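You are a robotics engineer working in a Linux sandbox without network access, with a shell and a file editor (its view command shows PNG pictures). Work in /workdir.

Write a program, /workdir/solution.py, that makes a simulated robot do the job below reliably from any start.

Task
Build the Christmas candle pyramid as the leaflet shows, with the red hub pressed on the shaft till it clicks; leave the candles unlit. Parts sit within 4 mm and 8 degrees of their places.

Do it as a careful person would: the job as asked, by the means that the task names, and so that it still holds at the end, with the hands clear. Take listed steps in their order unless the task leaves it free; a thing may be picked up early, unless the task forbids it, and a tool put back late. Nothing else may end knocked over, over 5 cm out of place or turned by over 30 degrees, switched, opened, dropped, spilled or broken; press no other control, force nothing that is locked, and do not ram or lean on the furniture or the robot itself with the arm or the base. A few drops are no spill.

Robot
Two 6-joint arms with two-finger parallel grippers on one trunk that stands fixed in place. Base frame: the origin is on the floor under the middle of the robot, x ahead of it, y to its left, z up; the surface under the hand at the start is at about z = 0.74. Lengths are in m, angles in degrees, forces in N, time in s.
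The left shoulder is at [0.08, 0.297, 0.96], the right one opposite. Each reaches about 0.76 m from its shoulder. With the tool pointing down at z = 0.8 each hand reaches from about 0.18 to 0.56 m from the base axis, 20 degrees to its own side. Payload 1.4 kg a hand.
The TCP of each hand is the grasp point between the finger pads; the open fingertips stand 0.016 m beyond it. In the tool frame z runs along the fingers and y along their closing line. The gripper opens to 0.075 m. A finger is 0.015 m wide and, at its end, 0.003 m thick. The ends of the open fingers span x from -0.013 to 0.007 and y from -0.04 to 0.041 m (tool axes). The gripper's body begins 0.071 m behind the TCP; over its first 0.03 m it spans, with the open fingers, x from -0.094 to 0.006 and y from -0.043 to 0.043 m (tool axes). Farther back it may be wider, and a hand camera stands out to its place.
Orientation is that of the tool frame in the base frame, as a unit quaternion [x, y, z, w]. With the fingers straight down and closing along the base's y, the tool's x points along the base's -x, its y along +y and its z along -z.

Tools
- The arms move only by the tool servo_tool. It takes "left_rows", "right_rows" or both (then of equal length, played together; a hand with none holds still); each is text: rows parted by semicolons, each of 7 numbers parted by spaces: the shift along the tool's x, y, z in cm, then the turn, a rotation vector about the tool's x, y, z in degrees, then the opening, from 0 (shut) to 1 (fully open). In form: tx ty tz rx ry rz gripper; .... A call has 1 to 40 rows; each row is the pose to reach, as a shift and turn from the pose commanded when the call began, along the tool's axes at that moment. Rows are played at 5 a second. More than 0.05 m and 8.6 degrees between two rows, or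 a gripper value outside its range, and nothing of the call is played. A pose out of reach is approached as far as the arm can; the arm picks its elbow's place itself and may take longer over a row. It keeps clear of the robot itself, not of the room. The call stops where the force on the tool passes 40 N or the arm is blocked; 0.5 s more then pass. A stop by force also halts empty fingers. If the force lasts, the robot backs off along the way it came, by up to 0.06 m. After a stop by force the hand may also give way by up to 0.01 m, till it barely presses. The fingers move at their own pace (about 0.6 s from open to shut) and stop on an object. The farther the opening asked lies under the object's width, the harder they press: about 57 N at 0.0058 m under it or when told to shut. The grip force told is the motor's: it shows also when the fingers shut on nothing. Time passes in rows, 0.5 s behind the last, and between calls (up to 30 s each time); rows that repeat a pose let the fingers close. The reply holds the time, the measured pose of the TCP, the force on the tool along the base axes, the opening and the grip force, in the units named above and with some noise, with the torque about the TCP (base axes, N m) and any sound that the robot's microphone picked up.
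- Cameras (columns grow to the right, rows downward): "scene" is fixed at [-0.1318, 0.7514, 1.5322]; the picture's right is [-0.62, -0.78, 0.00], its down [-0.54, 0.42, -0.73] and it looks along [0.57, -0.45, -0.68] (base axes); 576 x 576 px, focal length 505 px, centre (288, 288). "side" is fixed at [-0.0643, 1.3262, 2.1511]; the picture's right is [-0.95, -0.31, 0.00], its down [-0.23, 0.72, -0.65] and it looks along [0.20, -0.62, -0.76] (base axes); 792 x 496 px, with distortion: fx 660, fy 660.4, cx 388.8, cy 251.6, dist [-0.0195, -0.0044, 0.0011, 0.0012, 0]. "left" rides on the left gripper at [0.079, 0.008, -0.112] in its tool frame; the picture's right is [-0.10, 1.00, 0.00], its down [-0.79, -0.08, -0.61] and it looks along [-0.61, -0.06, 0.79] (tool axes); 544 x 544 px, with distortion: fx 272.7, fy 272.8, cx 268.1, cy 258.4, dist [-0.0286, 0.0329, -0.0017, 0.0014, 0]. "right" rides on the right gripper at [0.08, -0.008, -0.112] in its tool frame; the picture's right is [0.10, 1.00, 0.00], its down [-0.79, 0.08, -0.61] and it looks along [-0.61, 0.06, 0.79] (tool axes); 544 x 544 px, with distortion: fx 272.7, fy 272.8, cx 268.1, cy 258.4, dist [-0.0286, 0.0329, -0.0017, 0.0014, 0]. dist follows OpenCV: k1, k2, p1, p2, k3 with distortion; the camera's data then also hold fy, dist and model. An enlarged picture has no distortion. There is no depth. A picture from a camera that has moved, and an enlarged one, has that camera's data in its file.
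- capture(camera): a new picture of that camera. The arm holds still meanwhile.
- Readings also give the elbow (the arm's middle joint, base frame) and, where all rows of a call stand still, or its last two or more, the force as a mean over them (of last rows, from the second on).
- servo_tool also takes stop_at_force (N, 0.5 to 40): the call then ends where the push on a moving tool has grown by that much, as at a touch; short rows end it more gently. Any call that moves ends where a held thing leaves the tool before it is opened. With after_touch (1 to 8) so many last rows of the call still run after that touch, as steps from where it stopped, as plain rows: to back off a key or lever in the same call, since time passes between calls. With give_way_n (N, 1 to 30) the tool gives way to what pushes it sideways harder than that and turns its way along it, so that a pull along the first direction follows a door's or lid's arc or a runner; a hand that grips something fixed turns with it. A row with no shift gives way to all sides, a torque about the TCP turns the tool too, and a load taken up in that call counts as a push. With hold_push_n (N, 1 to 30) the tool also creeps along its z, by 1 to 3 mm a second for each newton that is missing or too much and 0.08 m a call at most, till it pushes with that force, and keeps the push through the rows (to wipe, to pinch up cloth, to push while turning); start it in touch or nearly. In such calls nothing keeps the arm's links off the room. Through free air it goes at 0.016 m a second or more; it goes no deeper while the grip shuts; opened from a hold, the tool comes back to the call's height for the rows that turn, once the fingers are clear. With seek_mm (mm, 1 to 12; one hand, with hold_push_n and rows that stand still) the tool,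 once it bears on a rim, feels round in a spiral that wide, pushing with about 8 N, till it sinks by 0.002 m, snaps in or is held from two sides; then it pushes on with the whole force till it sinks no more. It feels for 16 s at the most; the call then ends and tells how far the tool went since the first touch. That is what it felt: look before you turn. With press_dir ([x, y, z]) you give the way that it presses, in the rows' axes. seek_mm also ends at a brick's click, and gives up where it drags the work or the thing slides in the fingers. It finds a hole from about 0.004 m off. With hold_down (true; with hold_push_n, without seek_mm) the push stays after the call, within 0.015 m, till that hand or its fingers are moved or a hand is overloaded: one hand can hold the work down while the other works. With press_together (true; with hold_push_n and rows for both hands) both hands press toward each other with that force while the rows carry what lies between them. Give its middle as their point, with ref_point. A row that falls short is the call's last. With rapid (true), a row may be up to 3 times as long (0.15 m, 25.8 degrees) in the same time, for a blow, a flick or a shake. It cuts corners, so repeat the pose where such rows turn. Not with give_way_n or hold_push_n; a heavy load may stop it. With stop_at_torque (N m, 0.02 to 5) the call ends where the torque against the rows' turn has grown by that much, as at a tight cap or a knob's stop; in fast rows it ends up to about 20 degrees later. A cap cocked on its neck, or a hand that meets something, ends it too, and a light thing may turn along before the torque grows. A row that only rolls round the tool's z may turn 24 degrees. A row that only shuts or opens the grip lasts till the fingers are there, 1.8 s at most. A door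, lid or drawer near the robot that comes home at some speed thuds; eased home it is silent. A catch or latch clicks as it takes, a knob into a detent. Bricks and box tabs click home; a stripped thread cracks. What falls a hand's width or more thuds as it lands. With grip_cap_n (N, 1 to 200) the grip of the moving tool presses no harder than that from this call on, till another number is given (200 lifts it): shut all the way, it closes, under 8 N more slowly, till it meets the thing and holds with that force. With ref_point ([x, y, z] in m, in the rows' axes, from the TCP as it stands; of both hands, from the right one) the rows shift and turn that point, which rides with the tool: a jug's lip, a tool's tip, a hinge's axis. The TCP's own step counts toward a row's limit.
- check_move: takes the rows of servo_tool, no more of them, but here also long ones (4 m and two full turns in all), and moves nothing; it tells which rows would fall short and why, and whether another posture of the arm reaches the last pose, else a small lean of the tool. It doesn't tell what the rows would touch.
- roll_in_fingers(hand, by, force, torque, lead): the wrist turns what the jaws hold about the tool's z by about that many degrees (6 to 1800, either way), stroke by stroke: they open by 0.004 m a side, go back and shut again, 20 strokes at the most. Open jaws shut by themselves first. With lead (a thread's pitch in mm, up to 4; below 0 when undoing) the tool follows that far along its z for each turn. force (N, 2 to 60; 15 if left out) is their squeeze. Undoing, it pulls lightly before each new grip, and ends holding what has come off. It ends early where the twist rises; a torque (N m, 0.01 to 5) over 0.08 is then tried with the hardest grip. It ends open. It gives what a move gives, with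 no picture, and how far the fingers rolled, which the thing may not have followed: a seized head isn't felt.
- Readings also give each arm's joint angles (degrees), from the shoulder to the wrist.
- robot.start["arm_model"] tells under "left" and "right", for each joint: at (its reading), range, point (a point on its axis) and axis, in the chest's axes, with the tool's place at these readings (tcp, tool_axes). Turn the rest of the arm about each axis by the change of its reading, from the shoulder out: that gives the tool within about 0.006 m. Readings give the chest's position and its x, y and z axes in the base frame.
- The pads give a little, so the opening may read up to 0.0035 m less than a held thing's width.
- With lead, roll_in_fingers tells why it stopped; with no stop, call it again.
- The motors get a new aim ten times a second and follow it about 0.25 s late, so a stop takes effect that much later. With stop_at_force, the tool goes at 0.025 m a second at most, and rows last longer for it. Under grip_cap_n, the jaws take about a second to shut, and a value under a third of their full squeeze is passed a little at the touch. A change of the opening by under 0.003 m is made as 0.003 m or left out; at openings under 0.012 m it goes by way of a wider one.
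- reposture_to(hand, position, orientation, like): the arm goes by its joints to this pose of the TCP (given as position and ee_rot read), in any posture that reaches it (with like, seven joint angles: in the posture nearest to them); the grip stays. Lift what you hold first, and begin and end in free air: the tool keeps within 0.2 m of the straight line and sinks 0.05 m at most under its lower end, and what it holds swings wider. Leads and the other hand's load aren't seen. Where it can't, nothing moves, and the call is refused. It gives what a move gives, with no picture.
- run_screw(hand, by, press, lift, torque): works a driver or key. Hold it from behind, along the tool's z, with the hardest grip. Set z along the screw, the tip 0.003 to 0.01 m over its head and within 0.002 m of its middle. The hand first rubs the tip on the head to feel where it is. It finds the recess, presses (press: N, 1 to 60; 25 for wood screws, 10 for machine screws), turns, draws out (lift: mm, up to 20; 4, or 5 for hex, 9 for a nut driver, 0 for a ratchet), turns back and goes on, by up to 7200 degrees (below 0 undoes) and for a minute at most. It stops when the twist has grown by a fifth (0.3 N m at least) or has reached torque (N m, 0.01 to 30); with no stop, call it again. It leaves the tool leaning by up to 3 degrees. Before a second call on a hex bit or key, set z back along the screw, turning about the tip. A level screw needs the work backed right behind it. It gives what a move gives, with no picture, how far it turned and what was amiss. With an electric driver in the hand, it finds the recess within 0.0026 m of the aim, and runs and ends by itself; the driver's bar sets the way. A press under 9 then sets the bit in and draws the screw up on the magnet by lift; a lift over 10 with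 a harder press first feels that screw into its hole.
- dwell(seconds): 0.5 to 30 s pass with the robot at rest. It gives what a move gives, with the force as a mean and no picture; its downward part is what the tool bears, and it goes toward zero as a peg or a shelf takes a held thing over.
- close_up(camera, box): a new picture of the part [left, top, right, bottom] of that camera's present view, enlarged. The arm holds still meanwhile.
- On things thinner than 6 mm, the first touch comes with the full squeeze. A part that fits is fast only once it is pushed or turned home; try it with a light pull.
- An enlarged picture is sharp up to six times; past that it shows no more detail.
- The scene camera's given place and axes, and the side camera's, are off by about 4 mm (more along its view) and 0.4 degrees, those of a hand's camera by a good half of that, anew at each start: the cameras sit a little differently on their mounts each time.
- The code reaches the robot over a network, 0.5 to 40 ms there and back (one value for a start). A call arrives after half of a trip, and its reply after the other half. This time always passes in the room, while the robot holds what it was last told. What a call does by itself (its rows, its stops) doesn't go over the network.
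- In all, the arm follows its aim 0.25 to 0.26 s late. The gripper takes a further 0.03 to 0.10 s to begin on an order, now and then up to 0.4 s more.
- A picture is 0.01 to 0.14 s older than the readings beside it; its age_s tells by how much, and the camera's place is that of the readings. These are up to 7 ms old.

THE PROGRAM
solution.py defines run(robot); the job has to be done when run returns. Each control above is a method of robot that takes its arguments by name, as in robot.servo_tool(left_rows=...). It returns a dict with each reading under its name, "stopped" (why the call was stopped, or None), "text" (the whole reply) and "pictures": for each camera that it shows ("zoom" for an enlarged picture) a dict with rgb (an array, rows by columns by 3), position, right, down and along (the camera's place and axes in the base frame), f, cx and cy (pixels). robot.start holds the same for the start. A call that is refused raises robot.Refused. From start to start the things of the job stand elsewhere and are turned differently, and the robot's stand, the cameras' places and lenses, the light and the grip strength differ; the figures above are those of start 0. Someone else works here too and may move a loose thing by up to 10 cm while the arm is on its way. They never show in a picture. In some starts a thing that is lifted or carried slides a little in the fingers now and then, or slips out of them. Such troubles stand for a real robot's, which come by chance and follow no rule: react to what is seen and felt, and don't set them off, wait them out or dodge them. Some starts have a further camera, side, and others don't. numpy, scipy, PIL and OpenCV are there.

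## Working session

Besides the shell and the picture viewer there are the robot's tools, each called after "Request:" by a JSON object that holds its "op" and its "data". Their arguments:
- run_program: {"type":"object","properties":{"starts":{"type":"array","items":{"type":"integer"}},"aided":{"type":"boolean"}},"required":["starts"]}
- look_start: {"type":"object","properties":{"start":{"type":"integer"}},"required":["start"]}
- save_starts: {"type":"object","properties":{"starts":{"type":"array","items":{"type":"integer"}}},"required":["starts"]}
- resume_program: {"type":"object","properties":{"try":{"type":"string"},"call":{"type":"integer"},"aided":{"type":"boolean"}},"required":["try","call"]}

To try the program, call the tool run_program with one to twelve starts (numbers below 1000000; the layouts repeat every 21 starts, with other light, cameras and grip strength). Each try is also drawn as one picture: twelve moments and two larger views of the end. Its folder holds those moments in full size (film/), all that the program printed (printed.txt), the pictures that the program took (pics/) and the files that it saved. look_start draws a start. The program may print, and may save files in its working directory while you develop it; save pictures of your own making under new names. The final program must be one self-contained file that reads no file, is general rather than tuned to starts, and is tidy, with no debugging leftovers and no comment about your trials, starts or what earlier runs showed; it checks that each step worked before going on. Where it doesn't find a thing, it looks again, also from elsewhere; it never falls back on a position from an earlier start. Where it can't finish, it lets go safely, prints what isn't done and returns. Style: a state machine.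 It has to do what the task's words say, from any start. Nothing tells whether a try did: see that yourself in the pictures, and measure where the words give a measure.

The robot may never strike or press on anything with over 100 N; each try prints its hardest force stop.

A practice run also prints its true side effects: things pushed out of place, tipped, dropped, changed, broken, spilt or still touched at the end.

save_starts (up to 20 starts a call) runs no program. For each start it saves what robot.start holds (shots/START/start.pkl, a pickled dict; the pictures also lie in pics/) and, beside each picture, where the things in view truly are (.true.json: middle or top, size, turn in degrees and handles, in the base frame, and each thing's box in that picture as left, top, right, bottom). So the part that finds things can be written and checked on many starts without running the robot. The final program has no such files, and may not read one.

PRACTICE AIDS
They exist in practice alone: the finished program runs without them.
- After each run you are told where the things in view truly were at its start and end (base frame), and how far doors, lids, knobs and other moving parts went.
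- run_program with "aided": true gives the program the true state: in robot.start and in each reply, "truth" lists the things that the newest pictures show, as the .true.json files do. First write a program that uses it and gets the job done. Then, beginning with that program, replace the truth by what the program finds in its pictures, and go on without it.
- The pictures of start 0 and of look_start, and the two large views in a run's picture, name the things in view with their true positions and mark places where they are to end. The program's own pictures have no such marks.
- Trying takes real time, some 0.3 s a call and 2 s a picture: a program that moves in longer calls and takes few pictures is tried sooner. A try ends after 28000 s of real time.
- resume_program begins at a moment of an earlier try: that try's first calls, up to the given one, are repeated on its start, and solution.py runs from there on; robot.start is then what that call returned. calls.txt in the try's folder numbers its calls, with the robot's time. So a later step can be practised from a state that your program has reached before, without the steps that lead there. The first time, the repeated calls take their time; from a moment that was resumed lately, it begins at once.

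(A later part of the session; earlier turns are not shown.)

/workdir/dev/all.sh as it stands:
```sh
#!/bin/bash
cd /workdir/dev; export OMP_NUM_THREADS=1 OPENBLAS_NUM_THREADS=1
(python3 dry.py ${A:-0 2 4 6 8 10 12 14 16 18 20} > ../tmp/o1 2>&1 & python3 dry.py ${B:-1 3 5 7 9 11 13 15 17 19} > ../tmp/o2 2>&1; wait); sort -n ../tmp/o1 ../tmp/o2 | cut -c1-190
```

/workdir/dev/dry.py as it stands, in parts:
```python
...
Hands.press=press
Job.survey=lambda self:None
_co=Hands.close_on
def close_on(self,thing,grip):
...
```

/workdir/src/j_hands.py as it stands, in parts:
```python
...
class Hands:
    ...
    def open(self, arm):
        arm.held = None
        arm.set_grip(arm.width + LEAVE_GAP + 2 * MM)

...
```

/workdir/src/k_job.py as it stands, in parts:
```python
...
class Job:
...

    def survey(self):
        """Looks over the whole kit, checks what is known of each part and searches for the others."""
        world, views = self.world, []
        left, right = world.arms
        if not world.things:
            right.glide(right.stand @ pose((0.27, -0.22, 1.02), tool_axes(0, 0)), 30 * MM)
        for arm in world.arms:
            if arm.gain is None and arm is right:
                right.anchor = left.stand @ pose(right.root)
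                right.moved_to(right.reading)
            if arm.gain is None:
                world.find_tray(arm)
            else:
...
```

```bash
cd /workdir; cat src/h_world.py
```

```text
# ---------------------------------------------------------------------------------------------
# The parts: how each may be held, and what is known of where it is.
# ---------------------------------------------------------------------------------------------

SPIN = 10 * DEG
EMPTY, THIN = 0.3 * MM, 5 * MM
SIGHT = ry(-16 * DEG) @ EZ
FINGERS = vec((0, -10, 10), (0, 10, 10), (-15, 0, -25)) * MM
TILTS = np.concatenate([np.arange(-165, 0, 15), np.arange(0, 60, 6), np.arange(60, 181, 15)]) * DEG
HOLDERS = {'turntable': [(45, -319, 1)], 'cross': [(45, -192, 0)],
           'pillar': [(-88, -138 - 46 * k, 2) for k in range(4)], 'candle': [(-162, -55 - 48 * k, 0) for k in range(4)],
           'paddle': [(x, y, 7.5) for x in (-140, -4) for y in (170, 245, 320)]}
WHOLE_KIT = vec(-0.33, -0.41), vec(0.14, 0.48)
STATIONS = {'left': [((-0.05, 0.03), (0, 0), 0), ((-0.19, 0.12), (0, 0.2), -0.6), ((-0.18, 0.32), (0, -0.1), 0.6),
                     ((0.02, 0.28), (0.2, 0), 0), ((-0.08, 0.2), (0.5, 0), 0), ((-0.2, 0.25), (0, 0.5), -1.2),
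                     ((-0.19, -0.05), (0, -0.2), 0)],
            'right': [((-0.19, -0.3), (0, 0), 0), ((-0.17, -0.1), (0, 0), 0.6), ((0, -0.12), (0.3, 0), 0),
                      ((0, -0.3), (0.2, 0), -0.6), ((-0.14, -0.22), (0.4, 0.3), 0)]}


class Kind:
    """count: how many the kit has. rolls: the turns about x at which it may rest.
    period: the turn about z that leaves it as good as before. A hold is a spot, its width, how far it lies beyond
    the TCP, a turn of the closing line about x, how much less it is liked than the best, and how much more room
    than its width it needs till the pads have turned it square to them. In mm and degrees."""

    def __init__(self, name, shape, count, rolls, period, holds):
        self.name, self.shape, self.count, self.holds = name, shape, count, holds
        self.rolls, self.period = vec(*rolls) * DEG, period * DEG
        self.tries = 80 if name in ('snowman', 'turntable', 'paddle') else 12 * count + 12
        self.round = self.period < 1.5 * SPIN
        self.spins = pose(rotation=rz(np.arange(1 if shape.flat else 36) * SPIN))
        self.likes = self.spins[::round(self.period / SPIN)]

    def by_blade(self, width):
        return self.shape.flat & (np.greater(width, 18 * MM) | np.less(width, THIN))

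    def goes_in(self, width):
        """A paddle that is held by its blade can't be pushed in, and the cross, held by an arm, would jam."""
        return ~self.by_blade(width) & ((self.name != 'cross') | np.greater(width, 23.5 * MM))

    def squared(self, G, width):
        """What becomes of grasps once the pads have turned a paddle's stem, or its blade, square to them."""
        roll, thin = np.arctan2(G[..., 2, 1], G[..., 1, 1]), np.less(width, THIN)
        askew = wrap(roll, math.pi / 2) * ~self.by_blade(width) + wrap(roll - PITCH - math.pi / 2, math.pi) * thin
        return turned(G, rx(-askew * self.shape.flat), np.where(thin[..., None], apply(G, PADS), EZ * STEM_HEIGHT))

    def prepare(self, arm):
        """Lists the poses of the hand, in the part's frame, in which only the pads meet the part."""
        grasps = list(rim_grasps() if self.name == 'base' else arm_grasps() if self.name == 'cross' else ())
        for (spot, width, depth, roll, cost, more), tilt in itertools.product(self.holds, TILTS):
            for flip in (0, math.pi) if self.shape.flat else (0,):
                axes = rx(roll * DEG) @ tool_axes(0, tilt, flip)
                G = self.spins @ pose(vec(*spot) * MM - axes @ vec(1.5 if depth > 10 else 0.2 * depth - 4.3, 0, depth) * MM, axes)
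                points = apply(inv(G[:9:2]), self.shape.skin)
                if min(hand_distance(arm, points, (width + more + extra) * MM).min() for extra in (4, 12)) > 0.5 * MM:
                    glare = 2 * self.shape.mirrors(apply(G[0], arm.camera.local[:3, 3]))
                    grasps.append((G, width, width + more, cost + glare))
        self.grasps = np.concatenate([G for G, *_ in grasps])
        self.widths, self.spans, self.costs = np.vstack([np.tile(sizes, (len(G), 1)) for G, *sizes in grasps]).T * MM
        self.square = np.abs(self.grasps[:, 1, 1] * self.grasps[:, 2, 1]) * self.shape.flat < 0.01


def rim_grasps():
    """The base is held by its rim, a corner of one finger dipped into a candle's hole, the hand tilted clear of the cross."""
    for side, lean, tilt in itertools.product((1, -1), (18, 26, 34), (0, 9, 12)):
        axes = rx(-side * tilt * DEG) @ tool_axes(0, lean * DEG)
        G = pose(rotation=rz(np.arange(4) * math.pi / 2)) @ pose((vec(-1.8, side * 85, 13.8) - axes @ vec(6, -side * 13.4, 14.5)) * MM, axes)
        yield G, 8, 8, abs(lean - 26) / 12 + tilt ** 2 / 60 + 3 * (lean < 2 * tilt)


def arm_grasps():
    """The cross is picked up by one of its arms when it lies upside down."""
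    for radius, heading in itertools.product((40, 58), (0, math.pi)):
        axes = rx(math.pi) @ tool_axes(heading, np.arange(-24, 57, 10) * DEG)
        G = pose(rotation=rz(np.arange(0.5, 4)[:, None] * math.pi / 2)) @ pose((vec(radius, 0, 4.5) - axes @ vec(-2.7, 0, 8)) * MM, axes)
        yield G.reshape(-1, 4, 4), 21.4, 21.4, 4


def make_kinds():
    def along(*holds):
        return [((0, 0, z), width, depth, 0, cost, 0) for z, width, depth, cost in holds]

    stem = [((x, 0, STEM_HEIGHT / MM), 10.3 + 2.2 * abs(askew), depth, roll + 15 * askew, cost + 1.5 * abs(askew), 0)
            for x, depth, cost in ((22, 7, 0), (36, 7, 1), (8, 11, 3), (20, 11, 1), (33, 11, 2), (46, 11, 2.5))
            for roll in (0, 90) for askew in (0, 1, -1)]
    edges = [((97, 0, STEM_HEIGHT / MM), 43.4, 11, PITCH / DEG + askew, 6 + abs(askew) / 10, 0) for askew in (0, 10, -10)]
    faces = [(rx(PITCH) @ (94, y, 0) + EZ * STEM_HEIGHT / MM, 2.5, 7 + abs(askew), PITCH / DEG + 90 + 23 * askew, 5 + 2 * abs(askew), 6 * abs(askew))
             for y in (14, -14) for askew in (0, 1, -1, 2, -2)]
    return {kind.name: kind for kind in (
        Kind('base', base_shape(), 1, [0], 90, []),
        Kind('candle', candle_shape(), 4, [0, 12, 90], 10, along((56, 14, 6, 0), (38, 14, 8, 0.5), (22, 14, 6, 1), (30, 14, 10.5, 3))),
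        Kind('pillar', pillar_shape(), 4, [0, 12, 90], 10, along((119, 16, 5, 0), (68, 15, 6, 0), (17, 16, 5, 1), (68, 15, 10.5, 3.5))),
        Kind('tree', tree_shape(), 2, [0, 103], 10, along((34, 24, 9, 0.5), (20, 30, 7, 0), (47, 18, 10, 2.5))),
        Kind('hub', hub_shape(), 1, [0, 0, 90, 140], 60, along((31, 16, 6, 0), (32, 16, 9, 0.5), (11, 57.8, 7, 3))),
        Kind('cross', cross_shape(), 1, [0, 12, 170], 90, along((18, 27.4, 9, 0), (20, 27.4, 9, 0.5), (21, 27.4, 10, 1))),
        Kind('turntable', turntable_shape(), 1, [0, 0, 12, 109], 10,
             along((140, 8, 3, 0), (100, 8, 3, 0), (65, 8, 3, 0), (170, 5, 6, 3))),
        Kind('snowman', snowman_shape(), 1, [0, 94], 360, along((44, 22, 7, 0), (19, 28, 7, 1))),
        Kind('paddle', paddle_shape(), 6, np.arange(5, 360, 15), 360, stem + edges + faces))}


class Thing(Frame):
    """A part. Its covariance is in its parent's axes. For the snowman, facing gathers what tells its spin.
    The hub is fast once it has clicked. Misses are the grasps that have failed to take it,
    dead ends those from which it couldn't be passed on."""

    def __init__(self, kind):
        super().__init__(pose(), None, kind.shape)
        self.kind, self.seat, self.known, self.fast, self.failures = kind, None, False, False, 0
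        self.covariance, self.facing, self.misses, self.dead_ends = spread(1.5, 1.5), np.zeros(len(SPINS)), [], []

    def attach(self, parent, covariance):
        super().attach(parent)
        self.covariance = covariance

    def unseat(self):
        self.attach(None, spread(1.5, 1.5))
        self.seat = None

    def promise(self, *others):
        """For each of the kind's grasps a factor, low for those that are like one of the misses or the others."""
        fingers = apply(self.kind.grasps, FINGERS)
        return np.prod([np.clip(norm(fingers - apply(G, FINGERS)).max(1) / (20 * MM), 0.3, 1) for G in (*self.misses, *others)], 0)

    def lose(self):
        self.unseat()
        self.known, self.facing = False, 0 * self.facing


class Seat:
    """A place of the leaflet, in the frame of the part that carries it, how far a part sinks into it,
    how much of that it may be short when it is let go, how far above the mouth its way down begins,
    and how far it may be turned there."""

    def __init__(self, carrier, local, depth, slack=1.5, rise=15, turn=6.5):
        self.carrier, self.local, self.turn = carrier, local, turn * DEG
        self.depth, self.slack, self.rise = depth * MM, slack * MM, rise * MM

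    @property
    def T(self):
        return self.carrier.T @ self.local

    def goal(self, thing):
        """The thing's pose in the seat that needs the least turn from its present one."""
        yaw, period = yaw_of(inv(self.T) @ thing.T), thing.kind.period
        return self.T @ pose(rotation=rz(yaw if thing.kind.round else round(yaw / period) * period))

    def hidden(self, eyes):
        """From which of some places, in the seat's frame, its carrier hides its mouth."""
        return self.carrier.shape.hides(apply(self.local, EZ * (self.depth + 4 * MM)), apply(self.local, eyes), MM)

    def miss(self, thing):
        return gap(thing.T, self.goal(thing))

    def takes(self, thing, leeway=1.0):
        """Whether the thing sits in the seat, well within what the leaflet allows."""
        miss = self.miss(thing) / leeway
        return norm(miss[:2]) < 3 * MM and abs(miss[2]) < self.slack + 1.2 * MM and norm(miss[3:]) < self.turn


class World:
    def __init__(self, robot):
        self.kinds = make_kinds()
        self.tray = Frame(pose(), None, tray_shape())
        news = {}
        self.arms = [Arm(robot, side, news) for side in ('left', 'right')]
        self.parts = [Thing(kind) for kind in self.kinds.values() for _ in range(kind.count)]
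        self.unseen = Frame(pose(), None, Shape(grain=12).box(-120, 130, -390, 0, 180, 185).done())
        self.rng = np.random.default_rng(0)
        for kind in self.kinds.values():
            kind.prepare(self.arms[0])

    @property
    def things(self):
        return [part for part in self.parts if part.known]

    def named(self, name):
        return [part for part in self.parts if part.kind.name == name]

    def other(self, arm):
        return self.arms[arm is self.arms[0]]

    def holder(self, thing):
        return next((arm for arm in self.arms if arm.held is thing), None)

    def riders(self, carrier):
        return [thing for thing in self.things if carrier in thing.chain()]

    def hands(self):
        return [solid for arm in self.arms for solid in arm.solids()]

    def loads(self):
        return [arm.held for arm in self.arms if arm.held]

    def solids(self):
        return [self.tray] + self.things + self.hands()

    def space(self, arm, skip=(), alone=False):
        """Till the tall turntable has been found, the hands stay above it wherever it may be."""
        skip = list(skip) + self.riders(arm.hand) + (self.riders(self.other(arm).hand) if alone else [])
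        return Space(arm, [self.tray] + [thing for thing in self.things if thing not in skip]
                     + [self.unseen] * (not self.things), None if alone else self.other(arm))

    # ----- looking

    def match(self, arms, views, loose, reaches):
        """Fits the hands by the tray, and the loose things (each with how far it may have moved) with them.
        Nothing is changed till the fit is accepted."""
        free = {arm.hand: arm.doubt() for arm in arms} | {thing: thing.covariance + noise for thing, noise in loose.items()}
        before = [frame.local for frame in free]
        fit = Fit(views, [self.tray] + list(loose), self.solids(), free, reaches)
        fit.arms, fit.views, fit.poses = arms, views, [frame.local for frame in free]
        for frame, local in zip(free, before):
            frame.local = local
        return fit

    def accept(self, fit):
        for frame, local in zip(fit.free, fit.poses):
            frame.local = local
        for arm in fit.arms:
            arm.learn(fit.spread(arm.hand))
        for thing in fit.free[len(fit.arms):]:
            thing.covariance = fit.spread(thing)

    def look(self, arms, spot, radius, reaches):
        """A whole and an enlarged picture from each arm. Returns them and whether they showed where the hands are."""
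        fit = self.match(arms, [arm.snap() for arm in arms] + [arm.snap(spot, radius) for arm in arms], {}, reaches)
        sure = fit.support()[0] > 0.42
        if sure:
            self.accept(fit)
        return fit.views, sure

    def locate(self, arm, least):
        """Finds the tray, with at least so much support, in one picture without a close guess. Returns whether it did."""
        view, best = arm.snap(), (least, None)
        view.gain = None
        Fit([view], arm.fingers, arm.solids(), {arm.camera: spread(2.5, 0.2)}, (6, 3, 1.5))
        arm.stalk.local = pose(arm.camera.local[:3, 3])
        for camera in camera_guesses(view, [self.tray]):
            arm.hand.local = camera @ inv(arm.camera.local)
            share, count = Fit([view], [self.tray], self.solids(), {arm.hand: spread(15, 2)}, (12, 12, 8, 5, 2.5)).support()
            if count > 150 and share > best[0]:
                best = share, arm.hand.local
        found = best[1]
        if found is not None:
            arm.anchor = shifted(arm.anchor, (found - arm.true_pose(arm.state))[:3, 3] * (1, 1, 0))
            arm.doubt()
            arm.hand.local = found
            arm.learn(spread(3, 0.5))
            arm.gain = view.balance(self.tray)
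            self.accept(self.match([arm], [view], {}, (5, 2.5, 1.5)))
        arm.moved_to(arm.reading)
        return found is not None

    def find_tray(self, arm):
        self.park(self.other(arm))
        for k, (x, y) in enumerate(itertools.product((-0.13, -0.19, -0.07), (0, -0.07, 0.07))):
            self.travel(arm, self.vantage(arm, vec(x, y + (0.08 if arm.side == 'left' else -0.15), 0), 0.42, vec(0.3, 0, -1)))
            if self.locate(arm, 0.6 - 0.017 * k):
                return
        raise Blocked('the tray is not in sight')

    def tour(self, arm, stations, distance):
        """Views from above each station: a spot, the slant of the sight and the hand's spin."""
        views = []
        self.park(self.other(arm))
        self.other(arm).settle()
        for spot, slant, spin in stations:
            with contextlib.suppress(NoWay):
                self.travel(arm, self.vantage(arm, vec(*spot, 0), distance, vec(*slant, -1), spin))
                taken, sure = self.look([arm], vec(*spot, 0), distance / 2, (14, 7, 3.5, 1.5))
                views += [view.keep(self.hands() + self.loads()) for view in taken if sure]
        return views

    def confirm(self, thing, T, views, unseen, least=0.55):
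        """Whether the views show the thing at about this pose, which it then takes. Where they hardly show
        that place at all, the answer is unseen."""
        frame = Frame(T, None, thing.shape)
        solids = [self.tray] + [other for other in self.things if other is not thing]
        refine(frame, best_views(views, frame, 6), solids, 2, (6, 4, 3), not thing.known)
        share, count = frame.seen
        log('   confirm', thing.kind.name, '%.2f/%d' % frame.seen, gap(T, frame.T) / vec(MM, MM, MM, DEG, DEG, DEG))
        if count < 50:
            return unseen
        if share > least:
            self.adopt(thing, frame.T, thing.parent)
        return share > least

    def find_turn(self, rotor, hub, views):
        """The rotor spins at a touch. Finds its turn, and that of the hub on it, by all that rides on them."""
        riders, views = self.riders(rotor), best_views(views, rotor, 4)
        free = {part: spread(0.3, (0.1, 0.1, 5)) for part in (rotor, hub) if part in riders}
        start = [part.local for part in free]
        best = 0, start
        for k in range(36):
            for part, local in zip(free, start):
                part.local = local @ pose(rotation=rz(k * SPIN * (part is rotor)))
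            fit = Fit(views, riders, [self.tray] + self.things, free, (9, 4, 2.5))
            share = np.mean([share for share, count in map(fit.support, riders) if count > 20] or [0]) + 0.05 * (k == 0)
            best = max(best, (share, [part.local for part in free]), key=operator.itemgetter(0))
            if k == 0 and share > 0.75:
                break
        for part, local in zip(free, best[1]):
            part.local = local
        log('   rotor', '%.2f' % best[0], [round(yaw_of(inv(a) @ b) / DEG, 1) for a, b in zip(start, best[1])])

    def find(self, views, low, high):
        """Looks in a box for the parts that aren't known, first in the tray's holders."""
        hints = [(self.kinds[name], pose(vec(*spot) * MM)) for name in HOLDERS for spot in HOLDERS[name]]
        evidence = Evidence([view for view in views if view.dist is not None], low, high)
        for thing in self.things:
            evidence.explain(thing)
        for kind in self.kinds.values():
            missing = [part for part in self.named(kind.name) if not part.known]
            if missing:
                solids = [thing for thing in self.things if not any(part in thing.chain() for part in missing)]
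                guesses = [(1, T) for hint, T in hints if hint is kind] + evidence.guesses(kind.shape, kind.rolls, self.rng)
                for part, frame in zip(missing, detect(kind, len(missing), views, guesses, [self.tray] + solids)):
                    self.adopt(part, frame.T)
                    evidence.explain(part)
                    log('   found', kind.name, '%.2f' % frame.share, part.T[:3, 3] * 1000, 'tilt %.0f yaw %.0f' % (math.acos(min(1, part.T[2, 2])) / DEG, yaw_of(part.T) / DEG))

    def adopt(self, part, T, parent=None):
        """Of the poses that look alike, takes the one nearest to the last. The base lies flat on the tray."""
        likes = T @ pose(rotation=rz(np.arange(part.shape.symmetry) * 2 * math.pi / part.shape.symmetry))
        T = min(likes, key=lambda like: norm(gap(part.T, like)[3:]))
        part.known, part.parent, part.local = True, None, T
        part.attach(parent, spread(1.5, 1.5))
        if not part.kind.holds:
            part.local, part.covariance = pose(T[:3, 3] * (1, 1, 0), rz(yaw_of(T))), spread((1.5, 1.5, 0.1), (0.05, 0.05, 1))

    # ----- going places

    def travel(self, arm, q, opening=None):
        """Takes the arm, with what it holds, to a posture by a free way."""
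        space, width = self.space(arm), max(arm.width, opening or 0)
        log('   travel', arm.side, 'room %.2f' % arm.angles(arm.pose_at(q))[1], 'clear', space.clearance([arm.q, q], width, arm.load()) * 1000)
        if arm.angles(arm.pose_at(q))[1] < -0.03 or space.clearance(q, width, arm.load()) < -6 * MM:
            raise NoWay('no room at the end of the way')
        way = space.way(arm.q, q, width, arm.load())
        if way is None:
            raise NoWay('no free way')
        if opening is not None:
            arm.grip = opening / FULL_OPENING
        arm.droop = np.zeros(3)
        arm.follow([q for q in way for _ in range(2)][:-1], 30 * MM)

    def first_free(self, arm, q, margin, wish=None):
        space = self.space(arm)
        for some in np.array_split(q, 1 + len(q) // 12):
            for posture in some[space.clearance(some, arm.width, arm.load()) > margin]:
                if wish is None or wish(posture):
                    return posture
        raise NoWay('no free place for the hand')

    def park(self, arm):
        """Takes the arm out of the other's way."""
        side = np.sign(arm.root[1])
        q, room = arm.angles(arm.stand @ pose([(0.24, side * y, z) for z in (1.02, 1.06) for y in (0.38, 0.33, 0.28, 0.24, 0.2)],
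                                              tool_axes(0, 8 * DEG)))
        q = q[room > 0]
        q = q[np.minimum(self.space(arm).clearance(q, arm.width, arm.load()), 15 * MM).argmax()]
        if np.abs(q - arm.q).max() > 10 * DEG:
            self.travel(arm, q)

    def outlooks(self, arm, spot, distance):
        """Postures in which the hand's camera sees a spot above the fingers, their sights, spins and costs."""
        bearing = math.atan2(*(spot - arm.footing()[:3, 3])[1::-1])
        headings, leans, spins, stretch = (grid.ravel() for grid in np.meshgrid(
            bearing + np.arange(-60, 61, 20) * DEG, np.arange(-20, 71, 10) * DEG, np.arange(-90, 91, 30) * DEG, (1, 1.25, 1.6)))
        axes = tool_axes(headings, leans, spins)
        sight = axes @ SIGHT
        q, room = arm.angles(pose(spot - sight * distance * stretch[:, None] - axes @ arm.camera.local[:3, 3], axes))
        cost = stretch + 0.1 * np.abs(q[:, 4]) + 0.02 / np.maximum(room, 1e-3)
        return [column[room > 0.05] for column in (q, sight, spins, cost)]

    def vantage(self, arm, spot, distance, toward=-EZ, spin=0.0, wish=None):
        """A free posture from which the hand's camera sees a spot, looking about that way."""
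        q, sight, spins, cost = self.outlooks(arm, spot, distance)
        order = np.argsort(cost + norm(sight - unit(toward)) + 0.2 * np.abs(spins - spin))
        return self.first_free(arm, q[order[:300]], 15 * MM, wish)

    def clear_view(self, arm, points, skip, most):
        """A test of whether less than a share of some points is hidden from the camera in a posture."""
        other = self.other(arm)
        solids, balls = [solid for solid in self.things + other.solids() if solid not in skip], other.balls_at(other.q)

        def test(posture):
            eye = apply(arm.pose_at(posture), arm.camera.local[:3, 3])
            rays = eye + (points - eye) * np.linspace(0, 1, 20)[:, None, None]
            hidden = (norm(rays[..., None, :] - balls) < LINK_RADII).any((0, 2))
            for solid in solids:
                back = inv(solid.T)
                hidden |= solid.shape.hides(apply(back, eye), apply(back, points), 0.5 * MM)
            return hidden.mean() < most

        return test

    def go_to_see(self, thing, toward):
        """Brings the free hand that can best look that way at a thing there, and returns its arm."""
        spot, distance = thing.middle, max(0.2, 2.6 * thing.shape.radius)

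        def cost(arm):
            _, sight, _, costs = self.outlooks(arm, spot, distance)
            return (costs + norm(sight - unit(toward))).min(initial=9)

        arm = min((arm for arm in self.arms if not arm.held), key=cost)
        if not self.other(arm).held:
            self.park(self.other(arm))
        points = (spot + apply(thing.T, thing.shape.corners)) / 2
        try:
            q = self.vantage(arm, spot, distance, toward, wish=self.clear_view(arm, points, [thing], 0.25))
        except NoWay:
            q = self.vantage(arm, spot, distance, toward)
        self.travel(arm, q)
        return arm

    def watch(self, worker, points, skip, afresh=False):
        """Brings the other hand's camera to see some points across the worker's line of sight and, if afresh,
        across its own present one. Returns the arms that see."""
        arm, spot = self.other(worker), points.mean(0)
        q, sight, spins, cost = self.outlooks(arm, spot, 0.27)
        blind, stale = (sight @ unit(spot - eye.camera.T[:3, 3]) for eye in (worker, arm))
        cost = 0.6 * cost + 2 * blind ** 2 + 3 * afresh * stale ** 4 + np.abs(sight[:, 2] + 0.6) + 0.05 * np.abs(spins)
        q = q[np.argsort(cost)[:400]]
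        for most in (0.25, 0.4, 0.7):
            with contextlib.suppress(NoWay):
                self.travel(arm, self.first_free(arm, q, 16 * MM, self.clear_view(arm, points, skip, most)))
                return [worker, arm]
        return [worker]
```

```bash
cd /workdir/dev; python3 - <<'E'
s=open('dry.py').read()
s=s.replace("Job.survey=lambda self:None\n","def survey(self):\n    self.checked=True; self.shaken=False\n    return self.choose if self.step and self.step.name in ('cross','hub') and not self.trouble else None\nJob.survey=survey\n")
open('dry.py','w').write(s)
E
cat off.py | head -80; cat hook.py; cat mk.sh; cat x_drop.py; (./all.sh > ../tmp/all.txt 2>&1 &)
```

```text
# offline harness: restore a checkpoint on a stand-in robot, replay the logged looks
from base import *
import glob,pickle
from fake import Fake
_h=open('/workdir/dev/hook.py').read(); exec(_h[_h.index('_ARM='):_h.index('_choose=')])
def log(*a): print(*a)
import base as _b; _b.log=log
def rundir(run): return sorted(glob.glob(f'/workdir/runs/{run}') or glob.glob(f'/workdir/runs/{run}*'))[0]
_kinds={}; _prep=Kind.prepare
def _prep2(self,arm):
    if self.name not in _kinds: _prep(self,arm); _kinds[self.name]=self.grasps,self.widths,self.spans,self.costs,self.square
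    self.grasps,self.widths,self.spans,self.costs,self.square=_kinds[self.name]
Kind.prepare=_prep2
make_kinds=functools.cache(make_kinds); tray_shape=functools.cache(tray_shape); palm_shape=functools.cache(palm_shape); finger_shape=functools.cache(finger_shape); camera_shape=functools.cache(camera_shape)
def job_at(run,ck='end'):
    d=rundir(run); r=Fake(int(d.split('start')[1])%21,False); r.n=0; job=Job(r)
    c=pickle.load(open(f'{d}/end.pkl' if ck=='end' else f'{d}/ck{ck:04d}.pkl','rb')); restore(job,c)
    for a in job.world.arms:
        r.T[a.side]=a.command; r.r[a.side+'_position']=list(a.command[:3,3]); r.r[a.side+'_ee_rot']=list(Rotation.from_matrix(a.command[:3,:3]).as_quat()); r.r[a.side+'_gripper_width']=a.width
    return job
def set_state(w,st):
    fr=w.parts+[None]*0
    for a,d in zip(w.arms,st['arms']):
        a.hand.local=d['T']; a.camera.local=d['cam']; a.stalk.local=pose(d['cam'][:3,3]); a.width=d['width']; a.gain=d['gain']; a.held=None
        for f,s in zip(a.fingers,(1,-1)): f.local=pose((0,s*a.width/2,0))
    for t,(n,T,p) in zip(w.parts,st['things']):
        t.known=n!='?'; t.parent=None; t.local=T
    for t,(n,T,p) in zip(w.parts,st['things']):
        if p is not None:
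            Frame.attach(t,w.parts[p] if p>=0 else w.arms[p+2].hand)
            if p<0: w.arms[p+2].held=t
def notes(run):
    d=rundir(run); L=load(d); P={}
    for e in L:
        if e['name']!='note' and e['r']['pictures'] and e['name']!='start': P[e['pic']]=e
    return {e['kw']['id']:dict(e['kw'],n=e['n'],get=lambda e=e:[(pic(d,P[k]),s) for k,s in e['kw']['pics']]) for e in L if e['name']=='note' and e['tag']=='fit'}
def views_of(w,n,when='after'):
    set_state(w,n[when]); arm={a.side:a for a in w.arms}
    return [View(p,arm[s].camera,arm[s].gain) for p,s in n['get']()]
def kept(w,N,ids):
    return [v.keep(w.hands()) for i in ids for v in views_of(w,N[i])]
# ---- dev hooks
import pickle as _pk
_n=[0]
def _state(w):
    ps=w.parts
    return dict(things=[(t.kind.name if t.known else '?',t.T,ps.index(t.parent) if t.parent in ps else ([a.hand for a in w.arms].index(t.parent)-2 if t.parent else None)) for t in ps],
                arms=[dict(T=a.hand.T,cam=a.camera.local,width=a.width,stand=a.stand,state=a.state,cmd=a.aim(),read=a.reading,force=a.force,gain=a.gain) for a in w.arms])
def overlay(view,frames,solids=None,scale=1,fit=None,size=None):
    if size: scale=size/view.rgb.shape[1]
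    im=cv2.resize(view.rgb,None,fx=scale,fy=scale,interpolation=cv2.INTER_CUBIC if scale>=1 else cv2.INTER_AREA)
    for o,sup in zip(fit.outlines,np.split(getattr(fit,'marks',np.zeros(0)),np.cumsum([len(o) for o in fit.outlines])[:-1])):
        if o.view is view:
            px=view.distorted(view.pixels(o.points())[0])*scale
            for p,s in zip(px,sup): cv2.circle(im,tuple(np.int32((p-.5)*16)),10,(0,255,0) if s>.25 else (255,0,255),-1,cv2.LINE_AA,4)
    return im
_match=World.match
def _match2(self,arms,views,loose,reaches):
    before=_state(self); dbt=[a.doubt() for a in arms]; h0=[a.hand.T for a in arms]; l0={t:t.local for t in loose}; cov={self.parts.index(t):t.covariance+c for t,c in loose.items()}
    f=_match(self,arms,views,loose,reaches); _n[0]+=1
    old=[fr.local for fr in f.free]
    for fr,l in zip(f.free,f.poses): fr.local=l
    u=np.r_[[MM]*3,[DEG]*3]; fm=lambda g:' '.join('%5.1f'%v for v in g/u)
    log('     look %d%s tray %.2f/%d'%(_n[0],' WIDE'*(reaches[0]==20),*f.support(self.tray)),' '.join('| %s %s m%.0f'%(a.side[0],fm(gap(h,a.hand.T)),gap(h,a.hand.T)@np.linalg.solve(d,gap(h,a.hand.T))) for a,h,d in zip(arms,h0,dbt)))
    for t in loose: log('       %-9s %.2f/%-3d %s | sd %s'%(t.kind.name,*f.support(t),fm(gap(l0[t],t.local)),fm(np.sqrt(np.diag(f.spread(t))))))
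    arms[0].robot.note('fit',id=_n[0],sides=[a.side for a in arms],pics=[(v.pic,v.side) for v in views],before=before,after=_state(self),loose=cov,reaches=reaches,doubt=dbt)
    cv2.imwrite('look%03d.jpg'%_n[0],np.hstack([overlay(v,None,fit=f) for v in views])[:,:,::-1],[1,80])
    for fr,l in zip(f.free,old): fr.local=l
    return f
World.match=_match2
_snap=Arm.snap
def _snap2(self,*a):
    v=_snap(self,*a); v.pic=self.robot.k; v.side=self.side; return v
Arm.snap=_snap2
_logf=open('dev.txt','w')
def log(*a):
    print(*a,file=_logf); _logf.flush()
np.set_printoptions(precision=2,suppress=True,linewidth=190)
_ARM='warp droop anchor state covariance command reading play mount lens grip gain due width'.split()
def checkpoint(job):
    w=job.world; ps=w.parts; S=[s for st in job.steps for s in st.seats]; fr=ps+[a.hand for a in w.arms]
    return dict(parts=[dict(local=t.local,covariance=t.covariance,known=t.known,fast=t.fast,facing=t.facing,failures=t.failures,parent=fr.index(t.parent) if t.parent else None,seat=S.index(t.seat) if t.seat else None) for t in ps],
        arms=[dict({k:({q:v for q,v in a.lens.items() if q!='rgb'} if k=='lens' else getattr(a,k,None)) for k in _ARM},cam=a.camera.local,held=ps.index(a.held) if a.held else None) for a in w.arms],
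        job={k:v for k,v in vars(job).items() if isinstance(v,(bool,int,float,np.ndarray,np.bool_,collections.Counter))},n=job.robot.n)
def restore(job,c,reply=None):
    w=job.world; ps=w.parts; S=[s for st in job.steps for s in st.seats]; fr=ps+[a.hand for a in w.arms]
    for t,d in zip(ps,c['parts']):
        vars(t).update(d); t.parent=None if d['parent'] is None else fr[d['parent']]; t.seat=None if d['seat'] is None else S[d['seat']]
    for a,d in zip(w.arms,c['arms']):
        for k in _ARM: setattr(a,k,d.get(k,getattr(a,k,None)))
        a.lens=dict(a.lens,rgb=np.zeros((544,544,3),np.uint8)); a.camera.local=d['cam']; a.stalk.local=pose(d['cam'][:3,3]); a.held=None if d['held'] is None else ps[d['held']]
        a.moved_to(a.reading)
        for finger,sign in zip(a.fingers,(1,-1)): finger.local=pose((0,sign*a.width/2,0))
    vars(job).update(c['job']); job.hub.fast=job.hub.fast or c['job'].get('clicked',False)
_choose=Job.choose
def choose(self):
    _pk.dump(checkpoint(self),open('ck%04d.pkl'%self.robot.n,'wb'))
    st=next((s for s in self.steps if self.free_seats(s)),None)
    if st and st.name==STOP_AT: return None
    return _choose(self)
Job.choose=choose
STOP_AT=None; RESUME=None
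def run(robot):
    robot=Rec(robot)
    if RESUME:
        import base64; c=_pk.loads(base64.b64decode(RESUME)); robot.start=dict(robot.start,pictures=c['pictures']); robot.n=c['n']
    job=Job(robot)
    if RESUME: restore(job,c)
    try: job.run(job.choose if RESUME else None)
    finally: _pk.dump(checkpoint(job),open('end.pkl','wb'))
    print('seated',sum(t.seat is not None for t in job.world.parts),'troubles',job.troubles,'calls',robot.n)
#!/bin/bash
# dev build: sources, hooks and extra lines; mk.sh [-s STOP] [-r RUN CALL] [files]
cd /workdir; X=""
while [[ $1 == -* ]]; do case $1 in
 -s) X+="STOP_AT='$2'"$'\n'; shift 2;;
 -r) X+=$(python3 - <<P
import pickle,base64,glob
c=pickle.load(open(glob.glob('runs/$2*/ck%04d.pkl'%$3)[0],'rb')); c['pictures']={s:dict(a['lens']) for s,a in zip(('left','right'),c['arms'])}
print('RESUME=%r'%base64.b64encode(pickle.dumps(c)))
P
)$'\n'; shift 3;;
esac; done
(cat src/*.py dev/rec.py dev/hook.py; echo "$X"; cat /dev/null "$@") > solution.py; python3 -m py_compile solution.py
# ---- dev: injected drops
_inj={}
_init=Job.__init__
def _init2(self,robot):
    _init(self,robot)
    rng=np.random.default_rng(int(robot.start['pictures']['scene']['rgb'][::7,::7].sum()))
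    _inj.update(rng=rng,what=rng.choice(WHAT),n=rng.integers(0,4),done=False)
    print('inject',_inj['what'],_inj['n'])
Job.__init__=_init2
_send=Arm.send
def _send2(self,readings):
    if self.held and not _inj['done'] and self.held.kind.name==_inj['what'] and len(readings)>3:
        _inj['n']-=1
        if _inj['n']<0 or len(readings)>9 and _inj['rng'].random()<.7:
            _inj['done']=True; k=_inj['rng'].integers(2,len(readings)+1)
            _send(self,readings[:k]); log('   DROP at',self.held.T[:3,3]*1000,'tilt %.0f'%(math.acos(self.held.T[2,2])/DEG)); print('drop at',self.held.T[:3,3]*1000)
            self.grip=(self.width+.012)/FULL_OPENING; _send(self,[self.aim()]*4); self.grip=0; _send(self,[self.aim()]*3)
            raise Stopped('stopped in row 1 (%s hand): the held thing left the tool'%self.side)
    _send(self,readings)
Arm.send=_send2
_take=Job.take
def take(self):
    nxt=_take(self); w=self.world; c=self.cross
    if _inj['what']=='flip' and not _inj['done'] and w.holder(c):
        _inj['done']=True; a=w.holder(c); b=w.other(a); m=Meetings(w,c,5*MM); kind=c.kind
        giver=Grip(a,inv(c.local),a.width,None,13*MM,None)
        found=[(*m.find(giver,g),g) for g in (grip_of(b,kind,kind.costs,i) for i in np.flatnonzero(kind.widths<.023))]
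        s,q,g=max(found,key=lambda f:f[0]); log('   FLIP',s)
        self.hands.hand_over(c,g,q); self.hands.lay_down(b); print('flipped at',c.T[:3,3]*1000,c.T[2,2]); c.lose()
        return self.survey
    return nxt
Job.take=take
```

```bash
cd /workdir; cat src/f_arm.py; cat dev/probe.py; cat dev/t32.py
```

```text
# ---------------------------------------------------------------------------------------------
# An arm. Its readings are off by some millimetres and degrees, so a Kalman filter learns from
# the hand camera where it stands, and each joint's offset, sag and play.
# ---------------------------------------------------------------------------------------------

FULL_OPENING = 75 * MM
KIT_GUESS = vec(0.53, 0.11, 0.749)
STAND, OFFSET, SAG, PLAY, STRAY, DRIFT = (slice(a, b) for a, b in
                                          ((0, 6), (6, 12), (12, 18), (18, 24), (24, 30), (30, 33)))
ARM_DOUBT = np.concatenate([vec(20, 20, 6) * MM, vec(0.6, 0.8, 2.5) * DEG, vec(0.5, 1.5, 1.5, 2.5, 2.5, 2.5) * DEG,
                            vec(0, 0.15, 0.2, 0.8, 1.0, 0.5) * DEG, vec(0.07, 0.02, 0.02, 0.04, 0.06, 0.06) * DEG,
                            vec(0.06, 0.05, 0.08, 0.12, 0.15, 0.15) * DEG, vec(0.6, 0.6, 0.6) * MM])
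SLACK = vec(0.13, 0.1, 0.1, 0.1, 0.1, 0.1) * DEG
STIFFNESS = vec(120, 120, 120, 11, 11, 11)
FRICTION_LAG = vec(0.03, 0.03, 0.1, 0.25, 0.18, 0.18) * DEG
LINK_RADII = vec(42, 45, 48, 42, 40, 40, 40, 46, 41) * MM
LINK_MARGINS = vec(9, 9, 15, 24, 24, 22, 15, 8, 8) * MM


class Blocked(Exception):
    """A move ended before its goal."""


class Stopped(Blocked):
    """The robot has ended a move, and has given both arms new aims that it doesn't tell."""


class Short(Stopped):
    """The robot has found a pose out of its reach."""


class NoWay(Blocked):
    """A move was not begun, as it would not have been safe."""


def link_balls(root, q):
    """Centres of the balls of LINK_RADII that cover the arm from its shoulder to its wrist."""
    points, axes, _ = arm_frames(root, q)
    shoulder, elbow, knuckle, wrist = (points[..., k, :] for k in (1, 2, 3, 4))
    fore = rz(q[..., 0]) @ ry(q[..., 1] + q[..., 2])
    return np.stack([(shoulder + elbow) / 2, (shoulder + 3 * elbow) / 4, elbow]
                    + [elbow + fore @ (FOREARM * (share, 0, 0.95)) for share in (0.2, 0.4, 0.6, 0.8)]
                    + [knuckle, wrist + axes[..., 4, :] * 0.068], -2)


class Arm:
    """news is the latest of the robot's replies. The place that it gives for the camera differs from
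    that of the TCP by a warp of some millimetres; the first is nearer the truth, but rows go by the second.
    Each time that the robot finds it too near the other arm, its shyness grows."""

    def __init__(self, robot, side, news):
        self.robot, self.side, self.news, self.warp = robot, side, news, np.zeros(3)
        self.root = vec(0.06, 0.3 if side == 'left' else -0.3, 0.96)
        self.anchor = pose(self.root - KIT_GUESS)
        self.state, self.covariance = np.zeros(len(ARM_DOUBT)), np.diag(ARM_DOUBT ** 2)
        self.state[PLAY][0] = SLACK[0]
        self.command = self.read_pose(robot.start)
        self.reading = arm_angles(self.root, self.command)[0]
        self.play, self.shyness = np.zeros(6), 0.0
        self.mount = inv(self.command) @ camera_pose(robot.start['pictures'][side])
        self.lens = robot.start['pictures'][side]
        self.hand = Frame(pose(), None, palm_shape())
        self.camera = Frame(self.mount, self.hand)
        self.stalk = Frame(pose(self.mount[:3, 3]), self.hand, camera_shape())
        self.fingers = [Frame(pose(), self.hand, finger_shape(sign)) for sign in (1, -1)]
        for frame in self.solids():
            frame.blur = 1.5 * MM
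        self.grip, self.held, self.gain, self.strain, self.droop, self.clicks = 1.0, None, None, 0.0, np.zeros(3), 0
        self.take_in(robot.start)

    def solids(self):
        return [self.hand, self.stalk] + self.fingers

    def load(self):
        return self.held and (self.held.shape, self.held.local)

    def read_pose(self, reply):
        return pose(reply[self.side + '_position'], Rotation.from_quat(reply[self.side + '_ee_rot']).as_matrix())

    # ----- from readings to the world and back

    def footing(self, state=None):
        state = self.state if state is None else state
        return shifted(nudged(self.anchor, state[STAND]), state[DRIFT])

    @property
    def stand(self):
        """The robot's base frame."""
        return self.footing() @ pose(-self.root)

    def errors(self, q, play, state):
        points, axes, T = arm_frames(np.zeros(3), q)
        weights = ((points[..., 2, :], 4, 1), (points[..., 3, :], 7, 2), (apply(T, (-0.035, 0, -0.11)), 9, 5))
        torque = sum((np.cross(at[..., None, :] - points, -EZ * weight) * axes).sum(-1) * (np.arange(6) <= last)
                     for at, weight, last in weights)
        return state[OFFSET] + state[STRAY] + state[SAG] * torque - state[PLAY] * play

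    def true_pose(self, state):
        q = self.reading + self.errors(self.reading, self.play, state)
        return self.footing(state) @ arm_frames(np.zeros(3), q)[2]

    def angles(self, T):
        """The true joint angles for hand poses, and the room that is left to the joints' limits."""
        q, room = arm_angles(np.zeros(3), inv(self.footing()) @ T)
        told = q - self.state[OFFSET]
        return q, np.minimum(room, np.minimum(told - JOINT_LOW, JOINT_HIGH - told).min(-1))

    def pose_at(self, q):
        return self.footing() @ arm_frames(np.zeros(3), q)[2]

    def balls_at(self, q):
        return apply(self.footing(), link_balls(np.zeros(3), q))

    @property
    def q(self):
        return self.angles(self.hand.T)[0]

    def moved_to(self, reading):
        step = reading - self.reading
        self.reading, self.play = reading, np.clip(self.play + step / SLACK, -1, 1)
        keep = np.ones(len(self.state))
        keep[STRAY] = np.exp(-np.abs(step) / (4 * DEG) - norm(step) / (40 * DEG))
        keep[DRIFT] = math.exp(-norm(step) / (25 * DEG))
        self.state = self.state * keep
        self.covariance = self.covariance * np.outer(keep, keep) + np.diag((1 - keep ** 2) * ARM_DOUBT ** 2)
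        self.hand.local = self.true_pose(self.state)

    def take_in(self, reply):
        self.news.update(reply)
        self.moved_to(arm_angles(self.root - self.warp, self.read_pose(reply))[0])
        self.width = reply[self.side + '_gripper_width']
        self.force = self.stand[:3, :3] @ reply[self.side + '_contact_force']
        for finger, sign in zip(self.fingers, (1, -1)):
            finger.local = pose((0, sign * self.width / 2, 0))

    def doubt(self):
        """The covariance of the hand's pose. Under strain the arm bends by more than it reads."""
        self.expected = self.true_pose(self.state)
        self.slopes = np.column_stack([gap(self.expected, self.true_pose(self.state + step)) / 1e-5
                                       for step in np.eye(len(self.state)) * 1e-5])
        self.before = self.slopes @ self.covariance @ self.slopes.T + spread(0.15, 0.03) + spread(3, 0.6) * self.strain ** 2
        return self.before

    def forget(self):
        """The tray is loose, and a knock may have shifted it."""
        self.covariance[STAND, STAND] += spread((4, 4, 0), (0, 0, 0.6))

    def learn(self, covariance):
        """Takes in a fit that began with doubt() and has left the hand with this covariance."""
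        gain = self.covariance @ self.slopes.T @ np.linalg.inv(self.before)
        self.state = self.state + gain @ gap(self.expected, self.hand.local)
        self.covariance = self.covariance - gain @ (self.before - covariance) @ gain.T

    # ----- moving

    def send(self, readings):
        """Plays poses, given as the joint readings that they should bring, in calls of 40 rows."""
        poses = arm_frames(self.root - self.warp, np.array(readings))[2]
        for first in range(0, len(poses), 40):
            part = poses[first:first + 40]
            steps = inv(self.command) @ part
            rows = np.column_stack([steps[:, :3, 3] * 100, rotvec(steps[:, :3, :3]) / DEG, np.full(len(steps), self.grip)])
            text = ';'.join(' '.join('%.4f' % value for value in row) for row in rows)
            reply = self.robot.servo_tool(**{self.side + '_rows': text})
            self.command = part[-1]
            self.take_in(reply)
            self.clicks += any(sound in str(reply.get('heard')) for sound in ('snap', 'click'))
            if reply.get('heard'): log('   SOUND', reply['heard'])  # dev
            if reply['stopped'] or 'out of reach' in reply['text']:
                self.command = self.read_pose(reply)
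                self.shyness += 6 * MM * ('other arm' in reply['text'])
                raise Stopped(reply['stopped']) if reply['stopped'] else Short('the arm has fallen short')

    def settle(self):
        """Gives the arm a known aim: the pose that it reads."""
        reply = self.robot.dwell(seconds=0.5)
        position, orientation, like = (list(map(float, reply[self.side + name])) for name in ('_position', '_ee_rot', '_joint angles'))
        with contextlib.suppress(self.robot.Refused):
            after = self.robot.reposture_to(hand=self.side, position=position, orientation=orientation, like=like)
            log('   settle', self.side, gap(self.command, self.read_pose(reply)) / vec(MM, MM, MM, DEG, DEG, DEG), gap(self.read_pose(reply), self.read_pose(after)) / vec(MM, MM, MM, DEG, DEG, DEG), after['time_s'] - reply['time_s'], after['stopped'])
            self.command = self.read_pose(reply)
            self.take_in(after)

    def aim(self):
        return arm_angles(self.root - self.warp, self.command)[0]

    def lead(self, q, force):
        """How far the joints have to be told beyond a posture for the hand to push with a force there."""
        points, axes, T = arm_frames(np.zeros(3), q)
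        return (axes * np.cross(T[:3, 3] - points, self.footing()[:3, :3].T @ force)).sum(1) / STIFFNESS

    def follow(self, waypoints, speeds, force=np.zeros(3)):
        """Goes through true joint angles, each at its speed in metres a row, leading the friction.
        No joint is told beyond its limit, as the robot would then change its aim without a word."""
        readings, last, play = [self.aim()], self.q, self.play
        for q, speed in zip(waypoints, np.broadcast_to(speeds, len(waypoints))):
            play = np.clip(play + (q - last) / SLACK, -1, 1)
            self.due = q - self.errors(q, play, self.state)
            goal = np.clip(self.due + FRICTION_LAG * play + self.lead(q, force), JOINT_LOW + 0.4 * DEG, JOINT_HIGH - 0.4 * DEG)
            start, last = readings[-1], q
            for count in range(1, 400):
                stretch = start + (goal - start) * np.linspace(0, 1, count + 1)[:, None]
                poses = arm_frames(self.root, stretch)[2]
                steps = inv(poses[:-1]) @ poses[1:]
                if max(norm(steps[:, :3, 3]).max() / speed, norm(rotvec(steps[:, :3, :3])).max() / (7.5 * DEG)) <= 1:
                    break
            readings += list(stretch[1:])
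        self.send(readings[1:])

    def shortfall(self):
        """By its own readings, how far the hand has stopped from where it was last sent."""
        now, due = self.pose_at(np.array([self.reading, self.due]))
        return due[:3, 3] - now[:3, 3]

    def reach(self, poses):
        """Joint angles for poses that lie no nearer to the joints' limits than is safe, or than the present one."""
        q, room = self.angles(np.array(poses))
        if room.min() < min(-0.03, self.angles(self.hand.T)[1] - 0.01):
            raise NoWay('out of reach')
        return q

    def line(self, T):
        """Joint angles along the straight way to a pose."""
        step = gap(self.hand.T, T)
        count = 1 + int(max(norm(step[:3]) / (20 * MM), norm(step[3:]) / (7 * DEG)))
        return self.reach([nudged(self.hand.T, step * (k + 1) / count) for k in range(count)])

    def glide(self, T, speed):
        self.follow(self.line(T), speed)

    def creep(self, poses, push=0.0):
        """Goes slowly through poses that lie close together, allowing for the droop, and pushes down."""
        self.follow(self.reach(shifted(np.array(poses), self.droop)), 4 * MM, -EZ * push)

    def hover(self, T):
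        """Creeps to a pose in free air and learns how far the soft joints let the hand droop there."""
        for _ in range(3):
            self.creep(self.pose_at(self.line(T)))
            miss = self.shortfall() - self.droop
            log('      hover', miss * 1000, 'droop', self.droop * 1000, 'warp', self.warp * 1000)
            self.droop = np.clip(self.droop + 0.4 * miss, -2.5 * MM, 2.5 * MM)
            if not 1.6 * MM < norm(miss * (1, 1, 0.6)) < 6 * MM:
                break

        self.grip = float(np.clip(opening / FULL_OPENING, 0, 1))
        self.send([self.aim()] * 2)

    # ----- pictures

    def snap(self, spot=None, radius=None):
        """A picture from the hand, or an enlarged one of what lies within radius of a spot."""
        if spot is None:
            picture = self.robot.capture(camera=self.side)['pictures'][self.side]
        else:
            whole = View(self.lens, self.camera)
            pixel, depth = whole.pixels(spot)
            half = int(np.clip(radius * whole.focal[0] / depth, whole.size[0] / 12 + 1, whole.size.min() / 2 - 1))
            left, top = (int(v) for v in np.clip(whole.distorted(pixel) - half, 0, whole.size - 2 * half))
            box = [left, top, left + 2 * half, top + 2 * half]
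            picture = self.robot.close_up(camera=self.side, box=box)['pictures']['zoom']
        seen = camera_pose(picture) @ inv(self.mount)
        self.warp = (seen - self.read_pose(self.news))[:3, 3]
        self.moved_to(arm_angles(self.root, seen)[0])
        return View(picture, self.camera, self.gain)
def run(robot):
    print(robot.start['text']); print(robot.start['stopped'])
# a paddle in the gap between the back rack and its rail
from dry import *
import dry,off,base
def depth(shape,p): return ((p[...,None,None,:]*shape.planes[...,:3]).sum(-1)-shape.planes[...,3]).max(-1).min(-1)
def setup(x=15.5,y=238,yaw=0,flip=False):
    job=job_at('041_start155',967); w=job.world
    p=[t for t in w.named('paddle') if not t.seat][0]
    R=np.column_stack([(0,1,0),(0,0,-1),(-1,0,0)]).astype(float)
    R=rz(yaw*DEG)@rx(8*DEG)@R
    p.local=pose(vec(x,y,5.8)*MM-R@(EZ*STEM_HEIGHT),R); job.step=job.steps[-1]
    return job,p
if __name__=='__main__':
    job,p=setup(x=17.5); w=job.world
    print('paddle in tray by',depth(w.tray.shape,apply(p.T,p.shape.skin)).min()*1000, p.middle*1000)
    for k in range(9):
        OUT.clear(); t=time.time()
        try: nxt=job.plan()
        except Exception as e: print(repr(e)); break
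        r=job.route; g=r.grips[0]
        pts=apply(p.T@g.G,hand_points(g.arm,g.opening,'skin')); 
        print(OUT[-1][:150],nxt.__name__,'width',g.width*1000,'open',g.opening*1000,'depth %.1f'%(depth(w.tray.shape,pts).min()*1000))
        p.misses.append(g.G); p.failures+=1
```

```bash
cd /workdir; sed -n 1095,1135p runs/047_start239/calls.txt | cut -c1-150; echo; sed -n 378,392p runs/047_start242/calls.txt | cut -c1-150; cat dev/rec.py; cat dev/final.py
```

```text
1095 1221.5 s servo_tool
1096 1223.3 s servo_tool
1097 1223.3 s capture
1098 1223.4 s close_up
1099 1232.6 s servo_tool
1100 1234.2 s dwell
1101 1235.3 s servo_tool
1102 1236.4 s dwell
1103 1237.1 s reposture_to
1104 1238.2 s dwell
1105 1238.9 s reposture_to
1106 1240.0 s dwell
1107 1240.7 s reposture_to
1108 1245.6 s servo_tool
1109 1245.6 s capture
1110 1245.7 s close_up
1111 1247.5 s servo_tool
1112 1247.5 s capture
1113 1247.6 s close_up
1114 1250.9 s servo_tool
1115 1250.9 s capture
1116 1250.9 s close_up
1117 1253.8 s servo_tool
1118 1253.8 s capture
1119 1253.9 s close_up
1120 1255.5 s servo_tool
1121 1255.6 s capture
1122 1255.6 s close_up
1123 1257.7 s servo_tool
1124 1257.7 s capture
1125 1257.8 s close_up
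1126 1263.0 s servo_tool
1127 1263.1 s capture
1128 1263.1 s close_up
1129 1267.6 s servo_tool
1130 1268.7 s dwell
1131 1269.4 s reposture_to
1132 1271.6 s servo_tool
1133 1271.6 s capture
1134 1271.7 s close_up
1135 1274.5 s servo_tool

378 417.1 s close_up
379 417.1 s close_up
380 418.6 s servo_tool
381 419.7 s servo_tool
382 421.4 s servo_tool
383 421.4 s capture
384 421.4 s capture
385 421.5 s close_up
386 421.5 s close_up
387 427.3 s servo_tool
388 432.6 s servo_tool
389 432.6 s capture
390 432.6 s close_up
391 434.0 s servo_tool
392 435.3 s servo_tool
import pickle as _pk
class Rec:
    """dev: wraps the robot, logs every call"""
    def __init__(s,robot):
        s._r=robot; s.start=robot.start; s.Refused=robot.Refused; s.n=0; s.k=0
        s._f=open('log.pkl','wb'); s._put('start',{},robot.start,0)
    def _put(s,name,kw,r,dt):
        o={k:v for k,v in r.items() if k!='pictures'}
        o['pictures']={c:{k:v for k,v in p.items() if k!='rgb'} for c,p in r['pictures'].items()}
        if r['pictures'] and name!='start': s.k+=1
        _pk.dump(dict(name=name,kw=kw,r=o,pic=s.k,n=s.n,dt=dt),s._f); s._f.flush()
    def note(s,tag,**kw):
        _pk.dump(dict(name='note',tag=tag,kw=kw,n=s.n,pic=s.k),s._f); s._f.flush()
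    def __getattr__(s,name):
        def f(**kw):
            t=time.time(); r=getattr(s._r,name)(**kw); s.n+=1
            s._put(name,kw,r,time.time()-t); return r
        return f
# builds the tidy solution.py from src/
import ast,glob,re
text=''.join(open(f).read() for f in sorted(glob.glob('/workdir/src/*.py')))
lines=[l for l in text.split('\n') if not l.lstrip().startswith('log(') and not l.rstrip().endswith('# dev') and l!='import time']
text='\n'.join(lines)
def sub(a,b):
    global text
    assert text.count(a)==1,(a,text.count(a)); text=text.replace(a,b)
sub("""    def run(self, state=None):
        state = state or self.survey
""","""    def run(self):
        state = self.survey
""")
sub("except (NoWay, Short) as trouble:","except (NoWay, Short):")
sub("score, seat, T = self.router().seating(0.0)","seat, T = self.router().seating(0.0)[1:]")
text=open('/workdir/dev/head.txt').read()+text
open('/workdir/solution.py','w').write(text)
tree=ast.parse(text)
for fn in ast.walk(tree):
    if isinstance(fn,ast.FunctionDef):
        names=[n for n in ast.walk(fn) if isinstance(n,ast.Name)]
        used={n.id for n in names if isinstance(n.ctx,ast.Load)}
        idle={n.id for n in names if isinstance(n.ctx,ast.Store)}|{a.arg for a in fn.args.args}
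        if idle-used-{'_','self'}: print('unused in',fn.name,idle-used-{'_','self'})
words=re.findall(r'\w+',text)
for node in ast.walk(tree):
    name=node.name if isinstance(node,(ast.FunctionDef,ast.ClassDef)) else node.attr if isinstance(node,ast.Attribute) and isinstance(node.ctx,ast.Store) else node.id if isinstance(node,ast.Name) and isinstance(node.ctx,ast.Store) and node.id.isupper() else None
    if name and words.count(name)<2 and not name.startswith('__'): print('once only',name)
print(len(text.split('\n')),'lines; longest',max(map(len,text.split('\n'))))
```

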